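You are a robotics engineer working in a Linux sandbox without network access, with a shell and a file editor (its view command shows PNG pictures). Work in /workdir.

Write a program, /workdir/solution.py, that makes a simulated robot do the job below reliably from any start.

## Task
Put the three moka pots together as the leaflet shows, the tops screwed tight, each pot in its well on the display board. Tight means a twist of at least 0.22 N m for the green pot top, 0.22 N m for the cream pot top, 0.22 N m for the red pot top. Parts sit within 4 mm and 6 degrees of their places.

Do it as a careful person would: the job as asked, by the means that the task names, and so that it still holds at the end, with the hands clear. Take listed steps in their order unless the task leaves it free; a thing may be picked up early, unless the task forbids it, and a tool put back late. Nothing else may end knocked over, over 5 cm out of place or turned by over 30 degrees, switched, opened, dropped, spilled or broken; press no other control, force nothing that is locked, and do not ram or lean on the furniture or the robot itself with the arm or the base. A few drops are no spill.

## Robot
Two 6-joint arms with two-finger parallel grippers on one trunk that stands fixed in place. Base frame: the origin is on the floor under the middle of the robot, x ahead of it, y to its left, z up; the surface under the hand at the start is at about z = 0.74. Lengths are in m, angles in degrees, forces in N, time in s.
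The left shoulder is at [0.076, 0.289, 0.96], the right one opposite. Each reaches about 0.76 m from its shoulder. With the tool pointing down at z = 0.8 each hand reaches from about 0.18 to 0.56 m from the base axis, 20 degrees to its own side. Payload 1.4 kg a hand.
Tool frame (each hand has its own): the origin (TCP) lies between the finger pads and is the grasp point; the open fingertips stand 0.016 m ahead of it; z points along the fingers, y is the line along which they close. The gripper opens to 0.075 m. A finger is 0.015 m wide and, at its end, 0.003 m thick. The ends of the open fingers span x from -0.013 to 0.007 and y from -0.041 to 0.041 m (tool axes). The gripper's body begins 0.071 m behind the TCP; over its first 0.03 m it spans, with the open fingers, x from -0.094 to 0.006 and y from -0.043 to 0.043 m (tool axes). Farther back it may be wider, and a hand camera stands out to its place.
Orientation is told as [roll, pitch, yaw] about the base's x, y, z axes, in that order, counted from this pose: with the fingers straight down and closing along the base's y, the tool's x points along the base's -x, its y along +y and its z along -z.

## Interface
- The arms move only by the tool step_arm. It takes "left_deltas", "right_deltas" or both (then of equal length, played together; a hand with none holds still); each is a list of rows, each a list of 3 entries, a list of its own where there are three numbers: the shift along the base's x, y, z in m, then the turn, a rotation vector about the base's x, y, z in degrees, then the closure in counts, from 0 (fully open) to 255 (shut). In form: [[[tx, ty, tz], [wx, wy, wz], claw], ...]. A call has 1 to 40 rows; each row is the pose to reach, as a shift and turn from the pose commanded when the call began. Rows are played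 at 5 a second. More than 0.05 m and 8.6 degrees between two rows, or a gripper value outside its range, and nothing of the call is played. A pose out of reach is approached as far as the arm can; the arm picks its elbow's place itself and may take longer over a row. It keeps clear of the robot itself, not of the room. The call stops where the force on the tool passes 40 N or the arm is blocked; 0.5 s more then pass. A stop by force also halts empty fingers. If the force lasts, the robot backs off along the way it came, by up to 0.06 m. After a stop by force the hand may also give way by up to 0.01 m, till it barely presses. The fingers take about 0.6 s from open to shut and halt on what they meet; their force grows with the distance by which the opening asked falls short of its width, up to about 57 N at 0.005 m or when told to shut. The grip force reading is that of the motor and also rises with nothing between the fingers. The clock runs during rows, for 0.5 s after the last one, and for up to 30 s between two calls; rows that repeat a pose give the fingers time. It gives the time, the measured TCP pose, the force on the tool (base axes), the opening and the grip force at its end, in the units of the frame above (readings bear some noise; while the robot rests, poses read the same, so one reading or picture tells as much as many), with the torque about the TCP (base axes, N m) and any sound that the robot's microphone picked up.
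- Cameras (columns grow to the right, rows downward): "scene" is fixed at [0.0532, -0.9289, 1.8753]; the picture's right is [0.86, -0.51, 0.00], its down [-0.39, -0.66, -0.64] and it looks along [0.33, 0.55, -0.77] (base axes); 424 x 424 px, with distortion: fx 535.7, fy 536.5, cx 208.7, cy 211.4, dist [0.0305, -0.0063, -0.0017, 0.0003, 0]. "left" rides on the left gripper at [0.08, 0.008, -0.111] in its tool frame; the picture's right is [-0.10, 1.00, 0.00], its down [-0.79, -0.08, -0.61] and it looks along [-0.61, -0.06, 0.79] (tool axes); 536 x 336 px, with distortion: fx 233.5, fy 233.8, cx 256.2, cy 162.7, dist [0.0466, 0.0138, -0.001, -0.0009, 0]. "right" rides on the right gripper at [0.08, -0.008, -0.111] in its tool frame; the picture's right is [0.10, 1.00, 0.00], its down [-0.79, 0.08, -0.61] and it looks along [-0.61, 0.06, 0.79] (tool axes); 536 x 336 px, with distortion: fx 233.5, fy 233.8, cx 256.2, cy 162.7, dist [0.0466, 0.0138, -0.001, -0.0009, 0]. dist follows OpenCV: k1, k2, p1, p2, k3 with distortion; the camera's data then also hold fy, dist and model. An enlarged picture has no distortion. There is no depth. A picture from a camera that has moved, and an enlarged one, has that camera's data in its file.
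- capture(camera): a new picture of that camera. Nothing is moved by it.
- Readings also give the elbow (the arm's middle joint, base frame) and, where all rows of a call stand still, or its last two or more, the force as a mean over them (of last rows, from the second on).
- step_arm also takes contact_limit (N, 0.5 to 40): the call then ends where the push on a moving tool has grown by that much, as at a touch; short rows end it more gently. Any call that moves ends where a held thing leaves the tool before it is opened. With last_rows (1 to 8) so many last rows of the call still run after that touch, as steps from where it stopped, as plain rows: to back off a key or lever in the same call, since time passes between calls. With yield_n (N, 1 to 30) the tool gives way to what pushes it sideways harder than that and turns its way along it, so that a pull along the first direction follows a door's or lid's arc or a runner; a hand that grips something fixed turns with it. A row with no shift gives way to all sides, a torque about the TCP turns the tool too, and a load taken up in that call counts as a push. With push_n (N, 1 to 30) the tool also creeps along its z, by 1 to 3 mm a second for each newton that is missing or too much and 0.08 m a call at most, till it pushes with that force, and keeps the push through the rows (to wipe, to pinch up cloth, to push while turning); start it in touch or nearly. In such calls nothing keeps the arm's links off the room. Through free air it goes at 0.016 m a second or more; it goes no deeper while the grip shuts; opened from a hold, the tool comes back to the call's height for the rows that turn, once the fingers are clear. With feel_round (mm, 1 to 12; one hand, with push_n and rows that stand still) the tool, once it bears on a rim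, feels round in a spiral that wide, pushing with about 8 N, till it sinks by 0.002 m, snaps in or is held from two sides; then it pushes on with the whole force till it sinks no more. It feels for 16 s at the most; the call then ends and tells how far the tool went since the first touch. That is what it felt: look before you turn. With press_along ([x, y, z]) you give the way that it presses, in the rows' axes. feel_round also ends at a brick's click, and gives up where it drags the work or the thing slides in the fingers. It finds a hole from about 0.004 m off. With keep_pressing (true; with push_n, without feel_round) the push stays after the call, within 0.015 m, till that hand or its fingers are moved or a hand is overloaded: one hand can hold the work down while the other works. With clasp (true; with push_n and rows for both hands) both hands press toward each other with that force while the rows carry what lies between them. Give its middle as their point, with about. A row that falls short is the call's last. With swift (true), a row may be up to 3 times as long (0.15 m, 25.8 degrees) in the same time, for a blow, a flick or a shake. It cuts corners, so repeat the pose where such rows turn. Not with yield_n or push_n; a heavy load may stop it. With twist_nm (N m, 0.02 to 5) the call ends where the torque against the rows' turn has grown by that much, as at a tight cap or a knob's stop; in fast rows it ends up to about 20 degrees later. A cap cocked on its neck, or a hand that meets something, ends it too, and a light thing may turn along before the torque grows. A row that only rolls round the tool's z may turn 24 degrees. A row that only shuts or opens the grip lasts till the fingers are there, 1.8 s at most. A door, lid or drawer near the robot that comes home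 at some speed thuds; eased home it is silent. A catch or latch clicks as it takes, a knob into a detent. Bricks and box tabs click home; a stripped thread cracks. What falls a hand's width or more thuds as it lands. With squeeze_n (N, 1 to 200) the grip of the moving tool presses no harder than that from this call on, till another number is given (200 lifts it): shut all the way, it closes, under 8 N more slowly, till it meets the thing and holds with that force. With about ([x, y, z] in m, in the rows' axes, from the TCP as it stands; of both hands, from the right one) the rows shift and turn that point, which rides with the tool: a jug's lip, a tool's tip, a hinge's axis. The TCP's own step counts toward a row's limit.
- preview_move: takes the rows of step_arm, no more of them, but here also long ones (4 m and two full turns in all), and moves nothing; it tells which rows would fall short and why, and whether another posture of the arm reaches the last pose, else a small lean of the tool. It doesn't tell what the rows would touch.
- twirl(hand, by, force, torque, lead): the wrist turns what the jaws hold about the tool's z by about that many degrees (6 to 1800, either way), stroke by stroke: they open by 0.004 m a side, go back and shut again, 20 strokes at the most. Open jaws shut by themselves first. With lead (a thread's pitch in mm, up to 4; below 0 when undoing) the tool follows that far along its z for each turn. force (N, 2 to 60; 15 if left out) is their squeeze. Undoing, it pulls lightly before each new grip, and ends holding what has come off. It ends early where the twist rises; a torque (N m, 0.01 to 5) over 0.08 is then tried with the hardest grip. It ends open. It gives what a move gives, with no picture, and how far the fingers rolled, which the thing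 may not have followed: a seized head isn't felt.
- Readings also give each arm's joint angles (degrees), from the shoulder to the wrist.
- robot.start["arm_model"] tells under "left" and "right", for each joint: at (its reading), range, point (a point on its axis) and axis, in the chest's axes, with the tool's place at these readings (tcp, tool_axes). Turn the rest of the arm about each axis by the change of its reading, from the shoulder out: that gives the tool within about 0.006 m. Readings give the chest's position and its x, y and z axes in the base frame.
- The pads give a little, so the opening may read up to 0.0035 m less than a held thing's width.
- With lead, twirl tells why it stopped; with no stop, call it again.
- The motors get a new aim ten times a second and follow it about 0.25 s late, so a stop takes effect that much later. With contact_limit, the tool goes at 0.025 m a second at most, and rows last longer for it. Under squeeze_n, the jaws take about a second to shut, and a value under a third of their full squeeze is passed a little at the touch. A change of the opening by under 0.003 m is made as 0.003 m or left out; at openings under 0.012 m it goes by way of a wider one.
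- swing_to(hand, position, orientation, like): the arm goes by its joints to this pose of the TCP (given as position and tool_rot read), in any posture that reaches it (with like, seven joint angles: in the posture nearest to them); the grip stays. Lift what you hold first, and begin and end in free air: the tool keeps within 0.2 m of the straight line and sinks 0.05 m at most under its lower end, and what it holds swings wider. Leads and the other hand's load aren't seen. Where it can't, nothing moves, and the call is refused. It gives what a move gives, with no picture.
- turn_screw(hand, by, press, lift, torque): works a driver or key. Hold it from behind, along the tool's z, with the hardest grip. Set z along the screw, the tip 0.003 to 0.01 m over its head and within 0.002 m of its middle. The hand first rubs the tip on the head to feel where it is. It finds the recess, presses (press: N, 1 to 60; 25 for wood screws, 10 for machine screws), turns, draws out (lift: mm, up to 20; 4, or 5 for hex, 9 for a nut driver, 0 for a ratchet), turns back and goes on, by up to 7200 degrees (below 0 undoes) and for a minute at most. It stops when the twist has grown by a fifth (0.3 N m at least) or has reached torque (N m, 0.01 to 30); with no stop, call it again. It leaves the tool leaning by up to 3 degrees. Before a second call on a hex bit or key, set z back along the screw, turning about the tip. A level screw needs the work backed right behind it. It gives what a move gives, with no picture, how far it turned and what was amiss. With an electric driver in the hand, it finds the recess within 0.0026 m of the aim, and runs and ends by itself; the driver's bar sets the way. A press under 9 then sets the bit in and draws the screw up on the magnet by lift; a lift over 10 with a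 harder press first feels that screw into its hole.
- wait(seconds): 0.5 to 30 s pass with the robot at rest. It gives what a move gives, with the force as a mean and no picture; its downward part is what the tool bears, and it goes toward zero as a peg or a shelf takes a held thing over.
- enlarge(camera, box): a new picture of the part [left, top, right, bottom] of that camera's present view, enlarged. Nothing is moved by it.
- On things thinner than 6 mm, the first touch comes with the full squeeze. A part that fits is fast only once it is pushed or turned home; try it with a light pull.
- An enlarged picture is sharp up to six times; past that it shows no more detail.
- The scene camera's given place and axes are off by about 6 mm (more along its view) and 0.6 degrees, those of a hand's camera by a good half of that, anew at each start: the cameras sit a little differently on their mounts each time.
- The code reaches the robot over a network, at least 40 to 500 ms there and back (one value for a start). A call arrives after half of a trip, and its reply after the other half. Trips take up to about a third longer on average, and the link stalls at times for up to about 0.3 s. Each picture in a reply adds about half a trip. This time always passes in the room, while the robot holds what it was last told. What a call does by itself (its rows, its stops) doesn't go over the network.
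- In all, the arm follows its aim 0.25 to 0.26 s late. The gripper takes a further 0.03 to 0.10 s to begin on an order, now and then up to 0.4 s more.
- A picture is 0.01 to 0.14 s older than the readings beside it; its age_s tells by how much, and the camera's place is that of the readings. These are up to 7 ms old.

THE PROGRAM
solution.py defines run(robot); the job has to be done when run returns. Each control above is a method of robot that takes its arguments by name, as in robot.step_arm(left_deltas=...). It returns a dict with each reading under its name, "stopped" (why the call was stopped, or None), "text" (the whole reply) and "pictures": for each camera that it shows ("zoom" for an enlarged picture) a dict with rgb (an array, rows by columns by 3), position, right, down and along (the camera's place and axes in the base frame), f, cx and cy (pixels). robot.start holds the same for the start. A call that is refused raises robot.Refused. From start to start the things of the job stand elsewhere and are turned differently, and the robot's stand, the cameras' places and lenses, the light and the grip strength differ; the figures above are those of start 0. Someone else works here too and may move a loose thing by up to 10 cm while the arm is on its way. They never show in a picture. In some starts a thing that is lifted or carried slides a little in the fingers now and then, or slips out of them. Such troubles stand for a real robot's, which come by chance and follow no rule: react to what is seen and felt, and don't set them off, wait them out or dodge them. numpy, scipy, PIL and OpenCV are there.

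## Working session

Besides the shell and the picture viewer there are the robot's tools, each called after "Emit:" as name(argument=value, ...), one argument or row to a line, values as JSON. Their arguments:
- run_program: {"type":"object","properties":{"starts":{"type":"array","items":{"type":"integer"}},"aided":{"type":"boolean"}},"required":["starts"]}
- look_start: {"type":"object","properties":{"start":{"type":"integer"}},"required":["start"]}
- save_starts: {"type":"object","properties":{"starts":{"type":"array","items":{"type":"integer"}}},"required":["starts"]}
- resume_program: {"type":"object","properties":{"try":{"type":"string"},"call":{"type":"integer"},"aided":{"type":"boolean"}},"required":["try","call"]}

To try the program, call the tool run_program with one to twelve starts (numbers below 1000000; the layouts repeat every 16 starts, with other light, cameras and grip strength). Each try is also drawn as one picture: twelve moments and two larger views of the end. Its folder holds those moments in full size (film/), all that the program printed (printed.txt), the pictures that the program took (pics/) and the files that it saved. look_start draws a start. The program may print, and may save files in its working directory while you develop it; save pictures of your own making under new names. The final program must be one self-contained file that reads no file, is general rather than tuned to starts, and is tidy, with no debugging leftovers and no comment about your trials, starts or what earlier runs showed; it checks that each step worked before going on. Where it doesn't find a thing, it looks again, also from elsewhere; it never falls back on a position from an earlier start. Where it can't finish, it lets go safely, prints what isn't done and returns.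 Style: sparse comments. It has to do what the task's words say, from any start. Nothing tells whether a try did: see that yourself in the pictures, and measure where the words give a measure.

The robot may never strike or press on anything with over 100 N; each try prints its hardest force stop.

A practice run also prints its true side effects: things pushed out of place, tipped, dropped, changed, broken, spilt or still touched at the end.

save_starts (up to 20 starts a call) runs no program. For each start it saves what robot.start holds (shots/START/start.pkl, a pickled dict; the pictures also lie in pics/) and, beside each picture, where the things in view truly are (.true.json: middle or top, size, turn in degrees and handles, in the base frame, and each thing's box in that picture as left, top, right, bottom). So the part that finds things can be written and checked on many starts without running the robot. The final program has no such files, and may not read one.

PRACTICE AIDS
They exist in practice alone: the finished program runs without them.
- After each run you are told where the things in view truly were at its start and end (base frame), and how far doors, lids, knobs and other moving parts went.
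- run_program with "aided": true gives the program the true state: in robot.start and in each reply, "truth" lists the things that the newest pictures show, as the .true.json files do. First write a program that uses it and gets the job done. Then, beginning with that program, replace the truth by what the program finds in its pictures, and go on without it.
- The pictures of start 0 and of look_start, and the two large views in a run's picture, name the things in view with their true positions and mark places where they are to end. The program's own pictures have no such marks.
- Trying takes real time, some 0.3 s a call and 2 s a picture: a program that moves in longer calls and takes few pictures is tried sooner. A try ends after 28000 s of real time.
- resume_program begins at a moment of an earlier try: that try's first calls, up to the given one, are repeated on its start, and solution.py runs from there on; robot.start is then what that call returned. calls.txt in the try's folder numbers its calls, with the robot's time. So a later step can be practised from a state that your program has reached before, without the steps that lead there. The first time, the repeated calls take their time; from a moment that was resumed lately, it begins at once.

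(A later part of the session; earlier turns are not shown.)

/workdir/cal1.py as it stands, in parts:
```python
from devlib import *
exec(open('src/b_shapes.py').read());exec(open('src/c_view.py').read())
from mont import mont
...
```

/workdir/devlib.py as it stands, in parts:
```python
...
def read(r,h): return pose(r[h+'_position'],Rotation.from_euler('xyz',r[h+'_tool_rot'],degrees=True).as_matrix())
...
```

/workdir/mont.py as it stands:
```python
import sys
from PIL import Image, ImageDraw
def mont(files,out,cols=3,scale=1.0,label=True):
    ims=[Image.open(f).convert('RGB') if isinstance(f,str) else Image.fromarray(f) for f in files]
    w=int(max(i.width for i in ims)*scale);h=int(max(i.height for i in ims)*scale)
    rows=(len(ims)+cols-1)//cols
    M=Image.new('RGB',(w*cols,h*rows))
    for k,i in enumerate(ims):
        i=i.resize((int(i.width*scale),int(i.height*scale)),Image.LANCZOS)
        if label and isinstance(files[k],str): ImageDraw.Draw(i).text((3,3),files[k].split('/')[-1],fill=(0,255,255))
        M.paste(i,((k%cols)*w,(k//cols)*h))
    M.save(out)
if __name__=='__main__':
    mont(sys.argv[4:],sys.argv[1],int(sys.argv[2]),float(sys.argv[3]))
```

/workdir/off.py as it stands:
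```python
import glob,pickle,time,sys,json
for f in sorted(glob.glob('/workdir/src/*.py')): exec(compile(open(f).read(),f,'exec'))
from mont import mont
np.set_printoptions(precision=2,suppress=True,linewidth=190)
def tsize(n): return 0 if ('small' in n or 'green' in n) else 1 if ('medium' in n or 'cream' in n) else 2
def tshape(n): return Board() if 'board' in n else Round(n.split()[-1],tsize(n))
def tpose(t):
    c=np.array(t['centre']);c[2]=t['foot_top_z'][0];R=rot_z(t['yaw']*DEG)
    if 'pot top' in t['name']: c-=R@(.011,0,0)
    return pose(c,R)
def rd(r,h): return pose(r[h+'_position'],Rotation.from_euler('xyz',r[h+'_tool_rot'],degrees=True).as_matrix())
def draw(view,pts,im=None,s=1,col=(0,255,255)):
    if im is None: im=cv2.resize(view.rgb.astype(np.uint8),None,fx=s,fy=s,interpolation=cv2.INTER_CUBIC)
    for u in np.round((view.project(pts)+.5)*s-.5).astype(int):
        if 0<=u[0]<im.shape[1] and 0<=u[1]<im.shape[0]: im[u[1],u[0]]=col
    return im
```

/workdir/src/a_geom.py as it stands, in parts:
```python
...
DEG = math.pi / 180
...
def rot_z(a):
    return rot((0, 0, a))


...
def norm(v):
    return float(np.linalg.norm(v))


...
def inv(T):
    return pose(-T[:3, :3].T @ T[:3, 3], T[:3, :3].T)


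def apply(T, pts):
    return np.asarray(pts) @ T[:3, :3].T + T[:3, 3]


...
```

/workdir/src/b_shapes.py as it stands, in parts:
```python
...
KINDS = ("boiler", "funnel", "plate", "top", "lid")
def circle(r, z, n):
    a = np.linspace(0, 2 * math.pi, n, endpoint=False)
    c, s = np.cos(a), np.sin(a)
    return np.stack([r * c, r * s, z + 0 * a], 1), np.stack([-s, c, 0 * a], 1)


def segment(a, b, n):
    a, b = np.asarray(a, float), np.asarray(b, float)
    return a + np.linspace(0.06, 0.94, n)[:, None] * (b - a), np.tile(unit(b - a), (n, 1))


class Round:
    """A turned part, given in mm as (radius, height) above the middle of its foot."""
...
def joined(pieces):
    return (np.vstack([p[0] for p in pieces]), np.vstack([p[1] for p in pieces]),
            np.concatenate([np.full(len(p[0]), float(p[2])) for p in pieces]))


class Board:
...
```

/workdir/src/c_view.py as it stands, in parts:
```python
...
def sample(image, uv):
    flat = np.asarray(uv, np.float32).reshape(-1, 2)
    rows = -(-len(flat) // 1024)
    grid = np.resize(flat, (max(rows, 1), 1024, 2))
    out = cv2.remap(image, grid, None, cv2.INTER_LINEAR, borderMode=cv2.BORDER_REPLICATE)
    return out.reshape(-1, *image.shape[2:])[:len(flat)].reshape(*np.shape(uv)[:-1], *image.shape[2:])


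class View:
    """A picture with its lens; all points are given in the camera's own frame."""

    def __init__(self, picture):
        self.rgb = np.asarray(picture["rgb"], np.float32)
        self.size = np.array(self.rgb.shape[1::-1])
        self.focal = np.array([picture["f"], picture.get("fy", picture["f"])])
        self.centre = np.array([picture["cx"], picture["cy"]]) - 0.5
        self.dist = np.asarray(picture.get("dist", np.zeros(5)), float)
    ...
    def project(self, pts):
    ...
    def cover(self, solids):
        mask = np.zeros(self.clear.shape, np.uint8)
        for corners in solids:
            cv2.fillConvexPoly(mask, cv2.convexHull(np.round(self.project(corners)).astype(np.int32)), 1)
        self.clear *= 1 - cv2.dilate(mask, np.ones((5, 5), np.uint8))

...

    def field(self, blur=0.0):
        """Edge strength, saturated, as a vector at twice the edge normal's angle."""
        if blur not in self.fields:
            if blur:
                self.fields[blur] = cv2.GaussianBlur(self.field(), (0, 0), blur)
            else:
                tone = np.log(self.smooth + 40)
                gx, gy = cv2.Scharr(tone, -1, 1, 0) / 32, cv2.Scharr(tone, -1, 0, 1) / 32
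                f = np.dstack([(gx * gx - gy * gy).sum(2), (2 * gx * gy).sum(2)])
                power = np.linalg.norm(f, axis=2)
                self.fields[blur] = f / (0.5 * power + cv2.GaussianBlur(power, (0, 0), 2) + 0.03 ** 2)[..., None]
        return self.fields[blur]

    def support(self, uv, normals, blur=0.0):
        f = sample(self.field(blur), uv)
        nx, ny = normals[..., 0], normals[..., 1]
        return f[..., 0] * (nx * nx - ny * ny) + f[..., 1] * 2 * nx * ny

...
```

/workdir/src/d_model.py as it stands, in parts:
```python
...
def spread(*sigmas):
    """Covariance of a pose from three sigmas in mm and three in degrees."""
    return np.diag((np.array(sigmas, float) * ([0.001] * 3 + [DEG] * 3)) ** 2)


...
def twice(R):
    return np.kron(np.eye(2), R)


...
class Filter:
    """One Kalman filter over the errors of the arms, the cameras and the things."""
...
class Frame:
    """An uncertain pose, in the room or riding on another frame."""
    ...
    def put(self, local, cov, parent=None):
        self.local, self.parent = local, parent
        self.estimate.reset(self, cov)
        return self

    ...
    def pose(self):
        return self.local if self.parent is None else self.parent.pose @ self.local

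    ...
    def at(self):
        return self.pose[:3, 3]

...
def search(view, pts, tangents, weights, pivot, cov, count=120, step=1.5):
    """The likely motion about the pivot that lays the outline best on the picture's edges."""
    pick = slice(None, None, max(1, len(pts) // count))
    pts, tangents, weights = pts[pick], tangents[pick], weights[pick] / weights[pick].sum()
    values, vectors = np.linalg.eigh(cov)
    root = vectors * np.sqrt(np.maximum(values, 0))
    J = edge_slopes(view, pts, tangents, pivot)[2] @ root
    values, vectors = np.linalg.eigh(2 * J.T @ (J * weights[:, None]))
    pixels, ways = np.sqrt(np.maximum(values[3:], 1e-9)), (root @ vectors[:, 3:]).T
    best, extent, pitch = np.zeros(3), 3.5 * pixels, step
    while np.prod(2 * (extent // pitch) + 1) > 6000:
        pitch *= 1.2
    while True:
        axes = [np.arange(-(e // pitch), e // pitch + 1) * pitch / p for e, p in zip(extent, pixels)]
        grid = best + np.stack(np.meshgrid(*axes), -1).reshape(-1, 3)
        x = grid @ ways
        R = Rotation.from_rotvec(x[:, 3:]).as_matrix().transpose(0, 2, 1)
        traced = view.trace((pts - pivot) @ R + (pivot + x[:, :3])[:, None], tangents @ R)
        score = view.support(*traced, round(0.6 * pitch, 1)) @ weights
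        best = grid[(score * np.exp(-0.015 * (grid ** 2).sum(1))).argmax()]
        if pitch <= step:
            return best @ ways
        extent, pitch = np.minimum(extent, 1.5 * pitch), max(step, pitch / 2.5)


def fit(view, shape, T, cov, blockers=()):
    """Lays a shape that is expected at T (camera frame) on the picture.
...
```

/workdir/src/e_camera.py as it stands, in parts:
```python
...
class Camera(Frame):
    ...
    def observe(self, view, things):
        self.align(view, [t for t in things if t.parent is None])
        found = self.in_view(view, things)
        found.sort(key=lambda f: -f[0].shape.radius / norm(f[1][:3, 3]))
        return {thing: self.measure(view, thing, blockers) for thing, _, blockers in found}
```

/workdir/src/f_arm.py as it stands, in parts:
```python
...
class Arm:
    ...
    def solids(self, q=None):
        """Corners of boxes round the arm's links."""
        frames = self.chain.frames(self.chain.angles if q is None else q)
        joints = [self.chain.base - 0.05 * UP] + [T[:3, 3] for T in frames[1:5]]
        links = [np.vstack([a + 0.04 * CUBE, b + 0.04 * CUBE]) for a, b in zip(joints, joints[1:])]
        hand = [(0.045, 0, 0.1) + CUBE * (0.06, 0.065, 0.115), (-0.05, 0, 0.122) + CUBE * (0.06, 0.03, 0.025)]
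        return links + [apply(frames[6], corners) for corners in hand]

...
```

Emit:
run_program(
  starts=[24,25,26,27,28,29,30,31],
)

```text
start 24: the program ran to its end; ended at 52 s after 33 calls; force stops 0; side effects: none; picture: runs/017_start24/film.png
truly, at the start (base frame, m): beech display board middle [0.291, -0.014, 0.749], turned -87.0 degrees; small boiler middle [0.373, 0.41, 0.766], turned 55.0 degrees; small coffee funnel middle [0.485, -0.1, 0.768], turned -90.0 degrees; small filter plate middle [0.411, 0.06, 0.762], turned -90.0 degrees; green pot lid middle [0.273, -0.433, 0.754], turned 165.0 degrees; medium boiler middle [0.244, 0.25, 0.77], turned -93.0 degrees; medium coffee funnel middle [0.485, 0.06, 0.772], turned -90.0 degrees; medium filter plate middle [0.411, -0.02, 0.762], turned -90.0 degrees; cream pot lid middle [0.255, 0.428, 0.754], turned 18.0 degrees; large boiler middle [0.371, 0.276, 0.774], turned -106.0 degrees; large coffee funnel middle [0.509, 0.182, 0.77], turned 100.0 degrees; large filter plate middle [0.411, -0.1, 0.762], turned -90.0 degrees; red pot lid middle [0.628, 0.324, 0.754], turned -149.0 degrees; green pot top middle [0.439, -0.204, 0.773], turned 13.0 degrees; cream pot top middle [0.29, -0.332, 0.777], turned 11.0 degrees; red pot top middle [0.457, -0.366, 0.781], turned -68.0 degrees
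truly, at the end (base frame, m): beech display board middle [0.291, -0.014, 0.749], turned -87.0 degrees; small boiler middle [0.373, 0.41, 0.766], turned 55.0 degrees; small coffee funnel middle [0.485, -0.1, 0.768], turned -90.0 degrees; small filter plate middle [0.411, 0.06, 0.762], turned -90.0 degrees; green pot lid middle [0.273, -0.433, 0.754], turned 165.0 degrees; medium boiler middle [0.244, 0.25, 0.77], turned -93.0 degrees; medium coffee funnel middle [0.485, 0.06, 0.772], turned -90.0 degrees; medium filter plate middle [0.411, -0.02, 0.762], turned -90.0 degrees; cream pot lid middle [0.255, 0.428, 0.754], turned 18.0 degrees; large boiler middle [0.371, 0.276, 0.774], turned -106.0 degrees; large coffee funnel middle [0.509, 0.182, 0.77], turned 100.0 degrees; large filter plate middle [0.411, -0.1, 0.762], turned -90.0 degrees; red pot lid middle [0.628, 0.324, 0.754], turned -149.0 degrees; green pot top middle [0.439, -0.204, 0.773], turned 13.0 degrees; cream pot top middle [0.29, -0.332, 0.777], turned 11.0 degrees; red pot top middle [0.457, -0.366, 0.781], turned -68.0 degrees
110.0 None
-50.0 None

start 25: the program ran to its end; ended at 40 s after 37 calls; force stops 0; side effects: none; picture: runs/017_start25/film.png
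truly, at the start (base frame, m): beech display board middle [0.247, 0.083, 0.749], turned -93.0 degrees; small boiler middle [0.573, 0.256, 0.766], turned 17.0 degrees; small coffee funnel middle [0.504, -0.092, 0.768], turned -86.0 degrees; small filter plate middle [0.419, 0.063, 0.762], turned -86.0 degrees; green pot lid middle [0.248, -0.439, 0.754], turned 4.0 degrees; medium boiler middle [0.334, 0.387, 0.77], turned -178.0 degrees; medium coffee funnel middle [0.493, 0.068, 0.772], turned -86.0 degrees; medium filter plate middle [0.424, -0.017, 0.762], turned -86.0 degrees; cream pot lid middle [0.223, 0.388, 0.754], turned -76.0 degrees; large boiler middle [0.412, 0.249, 0.774], turned 157.0 degrees; large coffee funnel middle [0.498, -0.012, 0.776], turned -86.0 degrees; large filter plate middle [0.43, -0.097, 0.762], turned -86.0 degrees; red pot lid middle [0.478, 0.369, 0.754], turned -22.0 degrees; green pot top middle [0.447, -0.245, 0.773], turned 3.0 degrees; cream pot top middle [0.261, -0.237, 0.777], turned 13.0 degrees; red pot top middle [0.398, -0.416, 0.781], turned 140.0 degrees
truly, at the end (base frame, m): beech display board middle [0.247, 0.083, 0.749], turned -93.0 degrees; small boiler middle [0.573, 0.256, 0.766], turned 17.0 degrees; small coffee funnel middle [0.504, -0.092, 0.768], turned -86.0 degrees; small filter plate middle [0.419, 0.063, 0.762], turned -86.0 degrees; green pot lid middle [0.248, -0.439, 0.754], turned 4.0 degrees; medium coffee funnel middle [0.493, 0.068, 0.772], turned -86.0 degrees; medium filter plate middle [0.424, -0.017, 0.762], turned -86.0 degrees; large boiler middle [0.412, 0.249, 0.774], turned 157.0 degrees; large coffee funnel middle [0.498, -0.012, 0.776], turned -86.0 degrees; large filter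 plate middle [0.43, -0.097, 0.762], turned -86.0 degrees; red pot lid middle [0.478, 0.369, 0.754], turned -22.0 degrees; green pot top middle [0.447, -0.245, 0.773], turned 3.0 degrees; cream pot top middle [0.261, -0.237, 0.777], turned 13.0 degrees; red pot top middle [0.398, -0.416, 0.781], turned 140.0 degrees
80.0 None
-135.0 None

start 26: the program ran to its end; ended at 48 s after 36 calls; force stops 0; side effects: none; picture: runs/017_start26/film.png
truly, at the start (base frame, m): beech display board middle [0.316, -0.137, 0.749], turned 93.0 degrees; small boiler middle [0.475, 0.18, 0.766], turned 158.0 degrees; small coffee funnel middle [0.53, -0.127, 0.768], turned -83.0 degrees; small filter plate middle [0.436, 0.022, 0.762], turned -83.0 degrees; green pot lid middle [0.427, -0.495, 0.754], turned -40.0 degrees; medium boiler middle [0.67, 0.159, 0.77], turned 126.0 degrees; medium coffee funnel middle [0.509, 0.032, 0.772], turned -83.0 degrees; medium filter plate middle [0.446, -0.057, 0.762], turned -83.0 degrees; cream pot lid middle [0.325, 0.319, 0.754], turned -42.0 degrees; large boiler middle [0.282, 0.183, 0.774], turned 113.0 degrees; large coffee funnel middle [0.519, -0.048, 0.776], turned -83.0 degrees; large filter plate middle [0.456, -0.136, 0.762], turned -83.0 degrees; red pot lid middle [0.449, 0.329, 0.754], turned -178.0 degrees; green pot top middle [0.483, -0.307, 0.773], turned -171.0 degrees; cream pot top middle [0.307, -0.388, 0.777], turned -174.0 degrees; red pot top middle [0.575, -0.464, 0.781], turned -75.0 degrees
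truly, at the end (base frame, m): beech display board middle [0.316, -0.137, 0.749], turned 93.0 degrees; small boiler middle [0.475, 0.18, 0.766], turned 158.0 degrees; small coffee funnel middle [0.53, -0.127, 0.768], turned -83.0 degrees; small filter plate middle [0.436, 0.022, 0.762], turned -83.0 degrees; green pot lid middle [0.427, -0.495, 0.754], turned -40.0 degrees; medium boiler middle [0.67, 0.159, 0.77], turned 126.0 degrees; medium coffee funnel middle [0.509, 0.032, 0.772], turned -83.0 degrees; medium filter plate middle [0.446, -0.057, 0.762], turned -83.0 degrees; cream pot lid middle [0.325, 0.319, 0.754], turned -42.0 degrees; large boiler middle [0.282, 0.183, 0.774], turned 113.0 degrees; large coffee funnel middle [0.519, -0.048, 0.776], turned -83.0 degrees; large filter plate middle [0.456, -0.136, 0.762], turned -83.0 degrees; red pot lid middle [0.449, 0.329, 0.754], turned -178.0 degrees; green pot top middle [0.483, -0.307, 0.773], turned -171.0 degrees; cream pot top middle [0.307, -0.388, 0.777], turned -174.0 degrees; red pot top middle [0.575, -0.464, 0.781], turned -75.0 degrees
135.0 None
-80.0 None

start 27: the program ran to its end; ended at 39 s after 35 calls; force stops 0; side effects: none; picture: runs/017_start27/film.png
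truly, at the start (base frame, m): beech display board middle [0.337, -0.049, 0.749], turned -85.0 degrees; small boiler middle [0.507, 0.229, 0.766], turned -8.0 degrees; small coffee funnel middle [0.559, -0.157, 0.768], turned -90.0 degrees; small filter plate middle [0.484, 0.002, 0.762], turned -90.0 degrees; green pot lid middle [0.482, -0.472, 0.754], turned 108.0 degrees; medium boiler middle [0.387, 0.238, 0.77], turned -82.0 degrees; medium coffee funnel middle [0.558, 0.003, 0.772], turned -90.0 degrees; medium filter plate middle [0.485, -0.078, 0.762], turned -90.0 degrees; cream pot lid middle [0.285, 0.294, 0.754], turned -115.0 degrees; large boiler middle [0.486, 0.127, 0.774], turned -102.0 degrees; large coffee funnel middle [0.559, -0.077, 0.776], turned -90.0 degrees; large filter plate middle [0.485, -0.158, 0.762], turned -90.0 degrees; red pot lid middle [0.511, 0.394, 0.754], turned 125.0 degrees; green pot top middle [0.498, -0.261, 0.773], turned -15.0 degrees; cream pot top middle [0.307, -0.333, 0.777], turned 147.0 degrees; red pot top middle [0.555, -0.352, 0.781], turned 1.0 degrees
truly, at the end (base frame, m): beech display board middle [0.337, -0.049, 0.749], turned -85.0 degrees; small boiler middle [0.507, 0.229, 0.766], turned -8.0 degrees; small coffee funnel middle [0.559, -0.157, 0.768], turned -90.0 degrees; small filter plate middle [0.484, 0.002, 0.762], turned -90.0 degrees; green pot lid middle [0.482, -0.472, 0.754], turned 108.0 degrees; medium boiler middle [0.387, 0.238, 0.77], turned -82.0 degrees; medium coffee funnel middle [0.558, 0.003, 0.772], turned -90.0 degrees; medium filter plate middle [0.485, -0.078, 0.762], turned -90.0 degrees; cream pot lid middle [0.285, 0.294, 0.754], turned -115.0 degrees; large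 boiler middle [0.486, 0.127, 0.774], turned -102.0 degrees; large coffee funnel middle [0.559, -0.077, 0.776], turned -90.0 degrees; large filter plate middle [0.485, -0.158, 0.762], turned -90.0 degrees; red pot lid middle [0.511, 0.394, 0.754], turned 125.0 degrees; green pot top middle [0.498, -0.261, 0.773], turned -15.0 degrees; cream pot top middle [0.307, -0.333, 0.777], turned 147.0 degrees; red pot top middle [0.555, -0.352, 0.781], turned 1.0 degrees
80.0 None
-135.0 None

start 28: the program ran to its end; ended at 34 s after 41 calls; force stops 0; side effects: none; picture: runs/017_start28/film.png
truly, at the start (base frame, m): beech display board middle [0.249, 0.039, 0.749], turned -88.0 degrees; small boiler middle [0.595, 0.347, 0.766], turned -159.0 degrees; small coffee funnel middle [0.505, 0.03, 0.762], turned 1.0 degrees; small filter plate middle [0.388, 0.115, 0.762], turned -80.0 degrees; green pot lid middle [0.328, -0.33, 0.754], turned 0.0 degrees; medium boiler middle [0.261, 0.323, 0.77], turned -170.0 degrees; medium coffee funnel middle [0.461, 0.128, 0.772], turned -80.0 degrees; medium filter plate middle [0.401, 0.036, 0.762], turned -80.0 degrees; cream pot lid middle [0.27, 0.434, 0.754], turned 111.0 degrees; large boiler middle [0.373, 0.311, 0.774], turned -78.0 degrees; large coffee funnel middle [0.484, 0.223, 0.77], turned 174.0 degrees; large filter plate middle [0.415, -0.043, 0.762], turned -80.0 degrees; red pot lid middle [0.47, 0.509, 0.754], turned 8.0 degrees; green pot top middle [0.484, -0.19, 0.773], turned 0.0 degrees; cream pot top middle [0.301, -0.217, 0.777], turned 7.0 degrees; red pot top middle [0.546, -0.322, 0.781], turned -59.0 degrees
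truly, at the end (base frame, m): beech display board middle [0.249, 0.039, 0.749], turned -88.0 degrees; small boiler middle [0.595, 0.347, 0.766], turned -159.0 degrees; small coffee funnel middle [0.505, 0.03, 0.762], turned 1.0 degrees; small filter plate middle [0.388, 0.115, 0.762], turned -80.0 degrees; green pot lid middle [0.328, -0.33, 0.754], turned 0.0 degrees; medium boiler middle [0.261, 0.323, 0.77], turned -170.0 degrees; medium coffee funnel middle [0.461, 0.128, 0.772], turned -80.0 degrees; medium filter plate middle [0.401, 0.036, 0.762], turned -80.0 degrees; cream pot lid middle [0.27, 0.434, 0.754], turned 111.0 degrees; large boiler middle [0.373, 0.311, 0.774], turned -78.0 degrees; large coffee funnel middle [0.484, 0.223, 0.77], turned 174.0 degrees; large filter plate middle [0.415, -0.043, 0.762], turned -80.0 degrees; red pot lid middle [0.47, 0.509, 0.754], turned 8.0 degrees; green pot top middle [0.484, -0.19, 0.773], turned 0.0 degrees; cream pot top middle [0.301, -0.217, 0.777], turned 7.0 degrees; red pot top middle [0.546, -0.322, 0.781], turned -59.0 degrees
110.0 None
-80.0 None

start 29: the program ran to its end; ended at 42 s after 39 calls; force stops 0; side effects: none; picture: runs/017_start29/film.png
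truly, at the start (base frame, m): beech display board middle [0.304, -0.13, 0.749], turned -92.0 degrees; small boiler middle [0.555, 0.16, 0.766], turned 80.0 degrees; small coffee funnel middle [0.516, -0.172, 0.768], turned -95.0 degrees; small filter plate middle [0.455, -0.007, 0.762], turned -95.0 degrees; green pot lid middle [0.309, -0.518, 0.754], turned -84.0 degrees; medium boiler middle [0.302, 0.351, 0.77], turned 175.0 degrees; medium coffee funnel middle [0.568, -0.015, 0.766], turned 95.0 degrees; medium filter plate middle [0.448, -0.087, 0.762], turned -95.0 degrees; cream pot lid middle [0.3, 0.158, 0.754], turned 82.0 degrees; large boiler middle [0.43, 0.16, 0.774], turned 80.0 degrees; large coffee funnel middle [0.522, -0.093, 0.776], turned -95.0 degrees; large filter plate middle [0.442, -0.167, 0.762], turned -95.0 degrees; red pot lid middle [0.46, 0.355, 0.754], turned 143.0 degrees; green pot top middle [0.509, -0.321, 0.773], turned 10.0 degrees; cream pot top middle [0.291, -0.391, 0.777], turned 7.0 degrees; red pot top middle [0.558, -0.452, 0.781], turned -26.0 degrees
truly, at the end (base frame, m): beech display board middle [0.304, -0.13, 0.749], turned -92.0 degrees; small boiler middle [0.555, 0.16, 0.766], turned 80.0 degrees; small coffee funnel middle [0.516, -0.172, 0.768], turned -95.0 degrees; small filter plate middle [0.455, -0.007, 0.762], turned -95.0 degrees; green pot lid middle [0.309, -0.518, 0.754], turned -84.0 degrees; medium boiler middle [0.302, 0.351, 0.77], turned 175.0 degrees; medium coffee funnel middle [0.568, -0.015, 0.766], turned 95.0 degrees; medium filter plate middle [0.448, -0.087, 0.762], turned -95.0 degrees; cream pot lid middle [0.3, 0.158, 0.754], turned 82.0 degrees; large boiler middle [0.43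, 0.16, 0.774], turned 80.0 degrees; large coffee funnel middle [0.522, -0.093, 0.776], turned -95.0 degrees; large filter plate middle [0.442, -0.167, 0.762], turned -95.0 degrees; red pot lid middle [0.46, 0.355, 0.754], turned 143.0 degrees; green pot top middle [0.509, -0.321, 0.773], turned 10.0 degrees; cream pot top middle [0.291, -0.391, 0.777], turned 7.0 degrees; red pot top middle [0.558, -0.452, 0.781], turned -26.0 degrees
110.0 None
-110.0 None

start 30: the program ran to its end; ended at 38 s after 40 calls; force stops 0; side effects: none; picture: runs/017_start30/film.png
truly, at the start (base frame, m): beech display board middle [0.334, 0.032, 0.749], turned -87.0 degrees; small boiler middle [0.613, 0.284, 0.766], turned 103.0 degrees; small coffee funnel middle [0.516, -0.372, 0.762], turned 166.0 degrees; small filter plate middle [0.461, 0.11, 0.762], turned -90.0 degrees; green pot lid middle [0.271, -0.387, 0.754], turned -79.0 degrees; medium boiler middle [0.474, 0.481, 0.77], turned -16.0 degrees; medium coffee funnel middle [0.564, 0.13, 0.766], turned -149.0 degrees; medium filter plate middle [0.461, 0.03, 0.762], turned -90.0 degrees; cream pot lid middle [0.255, 0.34, 0.754], turned 97.0 degrees; large boiler middle [0.364, 0.325, 0.774], turned 76.0 degrees; large coffee funnel middle [0.504, 0.256, 0.77], turned -176.0 degrees; large filter plate middle [0.461, -0.05, 0.762], turned -90.0 degrees; red pot lid middle [0.309, 0.546, 0.754], turned -135.0 degrees; green pot top middle [0.526, -0.245, 0.773], turned 72.0 degrees; cream pot top middle [0.253, -0.255, 0.777], turned -93.0 degrees; red pot top middle [0.386, -0.242, 0.781], turned 7.0 degrees
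truly, at the end (base frame, m): beech display board middle [0.334, 0.032, 0.749], turned -87.0 degrees; small boiler middle [0.613, 0.284, 0.766], turned 103.0 degrees; small coffee funnel middle [0.516, -0.372, 0.762], turned 166.0 degrees; small filter plate middle [0.461, 0.11, 0.762], turned -90.0 degrees; green pot lid middle [0.271, -0.387, 0.754], turned -79.0 degrees; medium boiler middle [0.474, 0.481, 0.77], turned -16.0 degrees; medium coffee funnel middle [0.564, 0.13, 0.766], turned -149.0 degrees; medium filter plate middle [0.461, 0.03, 0.762], turned -90.0 degrees; cream pot lid middle [0.255, 0.34, 0.754], turned 97.0 degrees; large boiler middle [0.364, 0.325, 0.774], turned 76.0 degrees; large coffee funnel middle [0.504, 0.256, 0.77], turned -176.0 degrees; large filter plate middle [0.461, -0.05, 0.762], turned -90.0 degrees; red pot lid middle [0.309, 0.546, 0.754], turned -135.0 degrees; green pot top middle [0.526, -0.245, 0.773], turned 72.0 degrees; cream pot top middle [0.253, -0.255, 0.777], turned -93.0 degrees; red pot top middle [0.386, -0.242, 0.781], turned 7.0 degrees
80.0 None
-135.0 None

start 31: the program ran to its end; ended at 33 s after 35 calls; force stops 0; side effects: none; picture: runs/017_start31/film.png
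truly, at the start (base frame, m): beech display board middle [0.346, 0.034, 0.749], turned -88.0 degrees; small boiler middle [0.552, 0.227, 0.766], turned -169.0 degrees; small coffee funnel middle [0.55, -0.044, 0.768], turned -95.0 degrees; small filter plate middle [0.49, 0.121, 0.762], turned -95.0 degrees; green pot lid middle [0.456, -0.385, 0.754], turned -158.0 degrees; medium boiler middle [0.339, 0.324, 0.77], turned -23.0 degrees; medium coffee funnel middle [0.564, 0.115, 0.772], turned -95.0 degrees; medium filter plate middle [0.484, 0.042, 0.762], turned -95.0 degrees; cream pot lid middle [0.313, 0.488, 0.754], turned 21.0 degrees; large boiler middle [0.451, 0.312, 0.774], turned 7.0 degrees; large coffee funnel middle [0.557, 0.035, 0.776], turned -95.0 degrees; large filter plate middle [0.477, -0.038, 0.762], turned -95.0 degrees; red pot lid middle [0.62, 0.44, 0.754], turned 138.0 degrees; green pot top middle [0.397, -0.231, 0.773], turned -179.0 degrees; cream pot top middle [0.288, -0.323, 0.777], turned -177.0 degrees; red pot top middle [0.577, -0.287, 0.781], turned 177.0 degrees
truly, at the end (base frame, m): beech display board middle [0.346, 0.034, 0.749], turned -88.0 degrees; small boiler middle [0.552, 0.227, 0.766], turned -169.0 degrees; small coffee funnel middle [0.55, -0.044, 0.768], turned -95.0 degrees; small filter plate middle [0.49, 0.121, 0.762], turned -95.0 degrees; green pot lid middle [0.456, -0.385, 0.754], turned -158.0 degrees; medium boiler middle [0.339, 0.324, 0.77], turned -23.0 degrees; medium coffee funnel middle [0.564, 0.115, 0.772], turned -95.0 degrees; medium filter plate middle [0.484, 0.042, 0.762], turned -95.0 degrees; cream pot lid middle [0.313, 0.488, 0.754], turned 21.0 degrees; large boiler middle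 [0.451, 0.312, 0.774], turned 7.0 degrees; large coffee funnel middle [0.557, 0.035, 0.776], turned -95.0 degrees; large filter plate middle [0.477, -0.038, 0.762], turned -95.0 degrees; red pot lid middle [0.62, 0.44, 0.754], turned 138.0 degrees; green pot top middle [0.397, -0.231, 0.773], turned -179.0 degrees; cream pot top middle [0.288, -0.323, 0.777], turned -177.0 degrees; red pot top middle [0.577, -0.287, 0.781], turned 177.0 degrees
80.0 None
-80.0 None
```

```bash
cd /workdir
grep -v enlarge runs/016_start21/calls.txt | tr '\n' ';'; python - <<'E'
import pickle,glob
from mont import mont
import cv2
ims=[]
for k in (18,20,21,25,26,29):
    d=pickle.load(open(glob.glob(f'runs/01[67]_start{k}/survey.pkl')[0],'rb'));m=d['mosaic']['rgb'];print(m.shape);ims.append(cv2.resize(m,None,fx=520/max(m.shape),fy=520/max(m.shape),interpolation=cv2.INTER_AREA))
mont(ims,'tmp/a.png',3)
E
```

```text
1 1.2 s step_arm;2 5.8 s step_arm;3 7.1 s step_arm;4 12.3 s step_arm;5 12.7 s capture;6 13.3 s capture;21 24.8 s step_arm;22 25.2 s capture;23 27.4 s step_arm;24 27.8 s capture;25 30.4 s step_arm;26 30.8 s capture;27 32.8 s step_arm;28 33.1 s capture;29 37.5 s step_arm;30 41.0 s step_arm;31 41.4 s capture;32 43.6 s step_arm;33 44.0 s capture;34 46.5 s step_arm;35 46.9 s capture;36 48.8 s step_arm;37 49.2 s capture;38 54.9 s step_arm;(1255, 1666, 3)
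(1295, 1889, 3)
(1154, 1701, 3)
(1260, 1426, 3)
(1489, 1529, 3)
(1468, 1609, 3)
```

View /workdir/tmp/a.png

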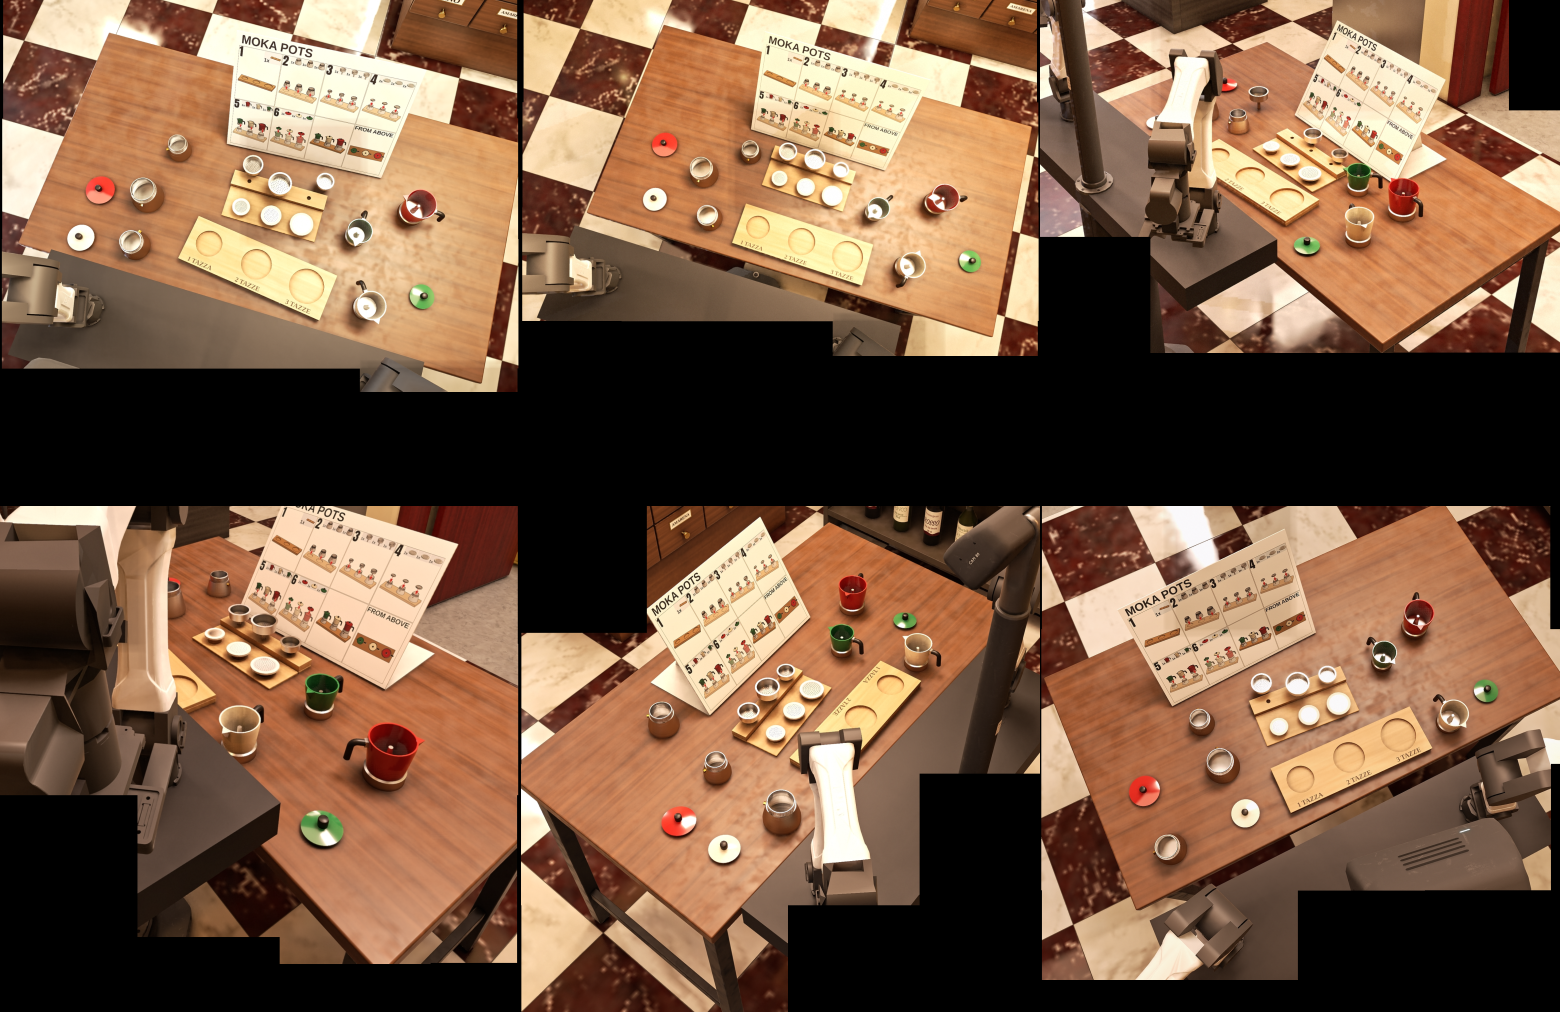

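```bash
cd /workdir && python - <<'E'
s=open('src/c_view.py').read()
s=s.replace('''class View:''','''def edge_field(image):
    """Edge strength, saturated, as a vector at twice the edge normal's angle."""
    tone = np.log(image + 40)
    gx, gy = cv2.Scharr(tone, -1, 1, 0, scale=1 / 32), cv2.Scharr(tone, -1, 0, 1, scale=1 / 32)
    a, b = (cv2.transform(part, np.ones((1, 3))) for part in (gx * gx - gy * gy, 2 * gx * gy))
    power = cv2.magnitude(a, b)
    level = 0.5 * power + cv2.GaussianBlur(power, (0, 0), 2) + 0.03 ** 2
    return cv2.merge([a / level, b / level])


class View:''')
i=s.index('    def field(');j=s.index('    def support(')
s=s[:i]+'''    def field(self, blur=0.0):
        if blur not in self.fields:
            self.fields[blur] = cv2.GaussianBlur(self.field(), (0, 0), blur) if blur else edge_field(self.smooth)
        return self.fields[blur]

'''+s[j:]
open('src/c_view.py','w').write(s)
s=open('src/d_model.py').read()
s=s.replace("view.support(*traced, round(0.6 * pitch, 1))","view.support(*traced, 0.9 * 1.5 ** round(math.log(pitch / step, 1.5)))")
open('src/d_model.py','w').write(s)
E
cat > src/g_find.py <<'E'


# ---------------------------------------------------------------- finding things

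TABLE = 0.74
CELL = 0.0012
GRID = np.stack(np.meshgrid(np.arange(0.13, 0.86, CELL), np.arange(-0.76, 0.76, CELL), indexing="ij"), -1)


def from_above(view, camera_pose, z):
    """The picture's edges, and where it shows anything, laid on a level plane."""
    coarse = GRID[::8, ::8]
    seen = apply(inv(camera_pose), np.dstack([coarse, np.full(coarse.shape[:2], z)]))
    uv = np.where(seen[..., 2:] > 0.02, view.project(seen), -1e4).astype(np.float32)
    uv = cv2.warpAffine(uv, 8 * np.eye(2, 3), GRID.shape[1::-1], borderValue=(-1e4, -1e4))
    clear = cv2.erode(cv2.remap(view.clear, uv, None, cv2.INTER_NEAREST), None)
    return edge_field(cv2.remap(view.smooth, uv, None, cv2.INTER_LINEAR)) * clear[..., None], clear


def match(field, pts, tangents):
    """How well level edges fit with their origin at each cell of the plane."""
    cells = np.round(pts[:, :2] / CELL).astype(int)
    half = np.abs(cells).max(0) + 3
    angle = 2 * np.arctan2(-tangents[:, 1], tangents[:, 0])
    score = 0
    for k, part in enumerate((np.cos(angle), np.sin(angle))):
        kernel = np.zeros(2 * half + 1, np.float32)
        np.add.at(kernel, tuple((cells + half).T), part / len(pts))
        score = score + cv2.filter2D(field[..., k], -1, cv2.GaussianBlur(kernel, (0, 0), 0.7),
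                                     borderType=cv2.BORDER_CONSTANT)
    return score


def peaks(score, count, least):
    cells = np.argwhere((score == cv2.dilate(score, np.ones((21, 21)))) & (score > least))
    return [(score[i, j], GRID[i, j]) for i, j in sorted(cells, key=lambda c: -score[tuple(c)])[:count]]


def round_guesses(view, camera_pose, shape, foot, count=6):
    rim = shape.mark[2]
    rings = joined([(*circle(r, z, 150), 1) for r, z, _ in shape.rings if abs(z - rim) < 0.002])
    field, _ = from_above(view, camera_pose, foot + rim)
    return [pose((*xy, foot)) for _, xy in peaks(match(field, *rings[:2]), count, 0.2)]
E
cat >> off.py <<'E'
def unpack(p):
    v=View(p);v.clear=p['clear'].astype(np.float32);return v
def survey(k):
    d=pickle.load(open(glob.glob(f'/workdir/runs/01[67]_start{k}/survey.pkl')[0],'rb'))
    d['truth']={tshape(t['name']).name:tpose(t) for t in json.load(open(f'/workdir/shots/{k%16}/pics/000_scene.true.json'))['things']}
    return d
class Fake:
    def __init__(s,start): s.start=start
E
cat > t2.py <<'E'
from off import *
rows=[]
for k in map(int,sys.argv[2:]):
    d=survey(k);E=Filter();arms=[Arm(Fake(d['start']),E,h) for h in ('left','right')];v=unpack(d['mosaic']);t0=time.time()
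    for a,q in zip(arms,d['q']): v.cover([apply(inv(v.given),c) for c in a.solids(q)])
    C=v.given;tr=d['truth'];sh={s.name:s for s in [Round(kd,i) for kd in KINDS for i in range(3)]}
    uv={n:v.project(apply(inv(C)@tr[n],s.mark)) for n,s in sh.items()}
    for n,s in sh.items():
        foot=TABLE+{'plate':.018,'funnel':.003}.get(s.kind,0)
        for T in round_guesses(v,C,s,foot):
            M=twice(C[:3,:3].T);r=fit(v,s,inv(C)@T,M@spread(2,2,2,0,0,0)@M.T)
            if r is None: continue
            u=v.project(apply(inv(C)@T,s.mark));m=min(uv,key=lambda m:norm(uv[m]-u));dd=norm(uv[m]-u)
            rows.append((k,n,m if dd<40 else None,r[3],r[4],dd))
    print(k,'%.1f'%(time.time()-t0),end='; ')
pickle.dump(rows,open(sys.argv[1],'wb'))
E
python t2.py tmp/r1.pkl $(seq 16 23) & python t2.py tmp/r2.pkl $(seq 24 31); wait
cat > t2b.py <<'E'
from off import *
R=pickle.load(open('tmp/r1.pkl','rb'))+pickle.load(open('tmp/r2.pkl','rb'))
for n in [Round(kd,i).name for kd in KINDS for i in range(3)]:
    good=[max([r[3] for r in R if r[0]==k and r[1]==n==r[2]],default=0) for k in range(16,32)]
    bad=[max([(r[3],r[1]) for r in R if r[0]==k and r[1]!=n==r[2] and r[4]>.6],default=(0,'')) for k in range(16,32)]
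    bg=max([r[3] for r in R if r[1]==n and r[2] is None and r[4]>.6],default=0)
    print('%-14s'%n,' '.join('%2d/%2d'%(g*100,b[0]*100) for g,b in zip(good,bad)),max(bad)[1],'bg %.2f'%bg)
E
echo; python t2b.py
```

```text
24 3.3; 25 3.3; 26 3.0; 27 2.9; 28 4.1; 29 3.7; 30 3.0; 31 2.9; 16 4.0; 17 3.0; 18 3.2; 19 3.1; 20 3.7; 21 4.3; 22 3.9; 23 3.1; 
small boiler   68/48 55/57 75/58 60/48 74/61 62/53 64/54 71/57 80/42 64/57 77/44 51/65 77/58 79/62 64/50 67/49 medium plate bg 0.39
medium boiler  69/50 60/49 73/83 71/54 48/80  0/ 0 66/50 60/71 71/67  0/ 0 74/52  0/ 0 69/79  0/ 0 64/55 68/54 green lid bg 0.75
large boiler   68/84 56/55 80/77 69/66 69/73  0/ 0 62/79 61/60 70/71  0/ 0  0/46 55/59 75/76 77/79 64/61 66/72 green lid bg 0.44
small funnel   75/40 84/41 76/58 83/48 63/55 77/47 88/38 74/48 67/48 66/34 85/57 65/35 70/60 70/57 77/62 94/49 small plate bg 0.35
medium funnel  91/46 77/47 87/51 87/46 75/46 75/49 80/50 71/37 74/62 70/52 83/56 71/50 69/58 75/52 86/58 88/48 green lid bg 0.50
large funnel   87/64 80/48 74/52 85/49 67/48 84/82 77/64 72/48 76/57 73/60 86/90 59/41 71/87 69/61 87/93 87/60 green lid bg 0.52
small plate    93/49 88/48 75/60 92/52 64/62 43/44 95/56 60/54 97/55 74/51 55/48 43/54 71/55 76/57 89/53 96/51 large plate bg 0.37
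medium plate   95/47 91/51 64/53 88/50 69/54 46/49 98/50 53/50 94/55 47/52 51/49 57/57 63/49 83/55 90/51 97/52 medium boiler bg 0.52
large plate    98/82 92/83 66/94 82/78 60/89 53/80 98/71 68/75 91/59 69/64 67/79 77/86 62/88 78/94 92/85 98/91 green lid bg 0.75
green top      82/93 76/65 66/63 65/62 57/60 74/62 83/87 72/75 61/70 78/89 75/63 74/74 70/66 56/67 71/66 69/58 green lid bg 0.38
cream top      82/77 79/77 71/57 69/77 64/56 79/63 80/67 69/75 57/56 72/67 77/73 84/83 72/61  0/32 74/67 84/81 cream lid bg 0.64
red top        82/37 79/54 65/71 58/82 64/71 74/69 84/ 0 70/73 55/49 82/38 70/74 74/54 69/69 56/ 0 76/63 77/74 red lid bg 0.46
green lid      93/53 98/50 96/42 97/51 91/49 96/58 99/53 90/59  0/ 0 90/54 95/60 95/53 94/52  0/ 0 97/44 98/46 cream lid bg 0.90
cream lid       0/ 0 90/56 81/51 95/52 74/37  0/ 0 73/53 63/37 95/50  0/ 0 104/52  0/ 0 100/37 103/37 90/53 105/52 red lid bg 0.95
red lid        86/31 88/33 95/38 97/31 88/43  0/ 0 73/27 71/39 96/39  0/ 0 96/31  0/ 0 96/33 100/36  0/ 0 95/35 red top bg 0.81
```

```bash
cd /workdir && cat > t3.py <<'E'
from off import *
d=survey(23);E=Filter();v=unpack(d['mosaic']);sc=Camera(E,None,'scene').put(v.given,spread(6,6,6,.5,.5,.5))
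things=[Frame(E,s).put(d['truth'][s.name],spread(.5,.5,.3,.05,.05,.3 if s.kind=='board' else 0)) for s in [Board()]+[Round(kd,i) for kd in KINDS for i in range(3)]]
print([round(s.quality,2) for s in sc.observe(v,things).values()]);C=sc.pose
ims=[]
a=math.asin(.265/.297)
U,V=np.meshgrid(np.arange(-.23,.23,.00067),np.arange(.32,-.02,-.00067))
P=np.dstack([.5895+V*math.cos(a),-.102-U,.74+V*math.sin(a)])
im=sample(v.rgb,v.project(apply(inv(C),P))).astype(np.uint8)
im[(np.abs(np.abs(U)-.21)<.0004)|(np.abs(V)<.0004)|(np.abs(V-.297)<.0004)]=(0,255,255);ims.append(im)
g=im.astype(float).mean(2)
from scipy.signal import find_peaks
for ax,W in ((0,U[0]),(1,V[:,0])):
    p=np.median(g,ax);print(np.round(W[find_peaks(-p,prominence=8)[0]]*1e3,1))
Rk=pose((.449,-.085,.74),rot_z(-99*DEG));pts=[]
for z in (0,.006,.02):
    c=[(.125*i,.0625*j,z) for i,j in ((1,1),(1,-1),(-1,-1),(-1,1))];pts+=[segment(a,b,60)[0] for a,b in zip(c,c[1:]+c[:1])]
pts=apply(inv(C)@Rk,np.vstack(pts));u=v.project(pts).mean(0).astype(int)
ims.append(draw(v,pts,s=1.6)[int(1.6*u[1])-250:int(1.6*u[1])+250,int(1.6*u[0])-340:int(1.6*u[0])+340])
mont(ims,'tmp/a.png',2);print([(n,apply(inv(Rk),d['truth'][n][:3,3])*1e3) for n in ('small plate','medium plate','large plate','small funnel')])
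E
rm tmp/a.png; python t3.py
```

```text
[0.74, 0.85, 1.02, 0.79, 1.06, 0.83, 0.76, 0.83, 0.8, 0.72, 0.8, 0.57, 0.98, 0.81, 0.62, 0.85]
[-216.6 -209.9 -202.5 -184.4 -102.7  -49.8  -21.    -1.5   99.6  209.5]
[297.2 278.5 267.1 198.7 145.1 133.1  86.8  81.5  76.8  74.1  70.8  59.4  11.1   0.4  -0.9]
[('small plate', array([-80.15, -30.92,  18.  ])), ('medium plate', array([ -0.09, -31.4 ,  18.  ])), ('large plate', array([ 79.82, -30.89,  18.  ])), ('small funnel', array([80.25, 43.08,  6.  ]))]
```

View /workdir/tmp/a.png

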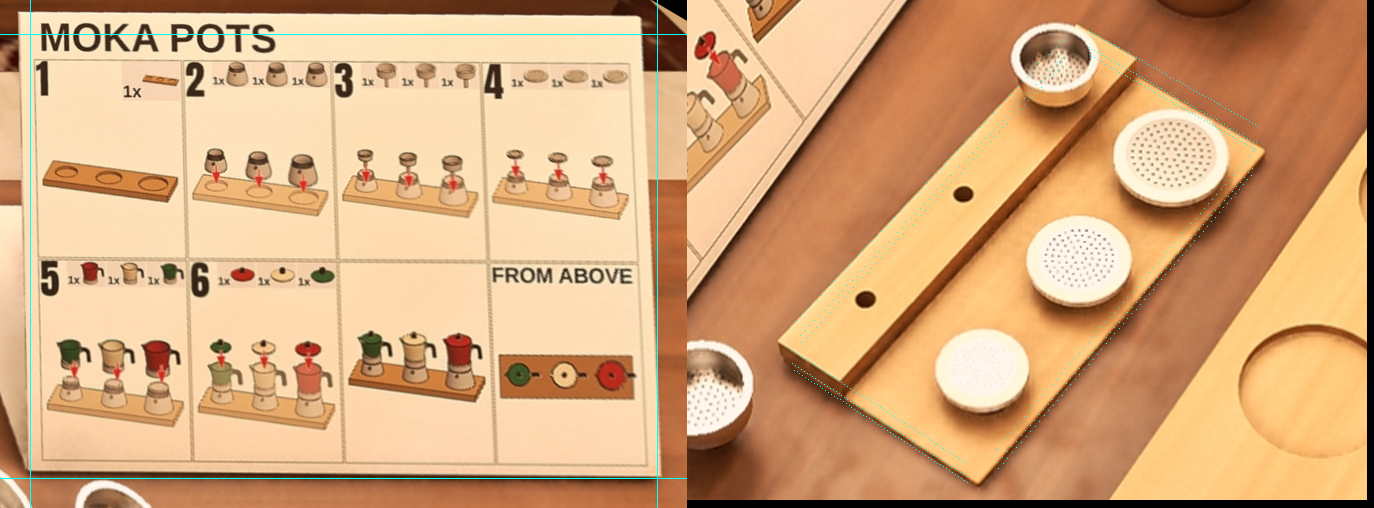

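```bash
cd /workdir && cat > t3.py <<'E'
from off import *
from scipy.optimize import least_squares
d=survey(23);E=Filter();v=unpack(d['mosaic']);sc=Camera(E,None,'scene').put(v.given,spread(6,6,6,.5,.5,.5))
things=[Frame(E,s).put(d['truth'][s.name],spread(.5,.5,.3,.05,.05,.3 if s.kind=='board' else 0)) for s in [Board()]+[Round(kd,i) for kd in KINDS for i in range(3)]]
sc.observe(v,things);C=sc.pose
a=math.asin(.265/.297)
px=np.array([(19,12),(641,16),(662,476),(27,470)]);U=-.23+px[:,0]*.00067;V=.32-px[:,1]*.00067
uv=v.project(apply(inv(C),np.stack([.5895+V*math.cos(a),-.102-U,.74+V*math.sin(a)],1)))
def res(x):
    P=apply(pose((x[0],x[1],.74),rot_z(x[2])),[(x[3],.21,x[4]),(x[3],-.21,x[4]),(0,-.21,.002),(0,.21,.002)])
    return (v.project(apply(inv(C),P))-uv).ravel()
r=least_squares(res,[.59,-.1,0,.13,.265]);print(r.x*1e3,r.fun,C[:3,3])
E
python t3.py
```

```text
[ 591.07 -101.87   -9.45  149.87  264.67] [ 0.67 -1.26 -0.44  0.88 -1.09  2.18  0.57 -0.74] [0.1  0.5  1.72]
```

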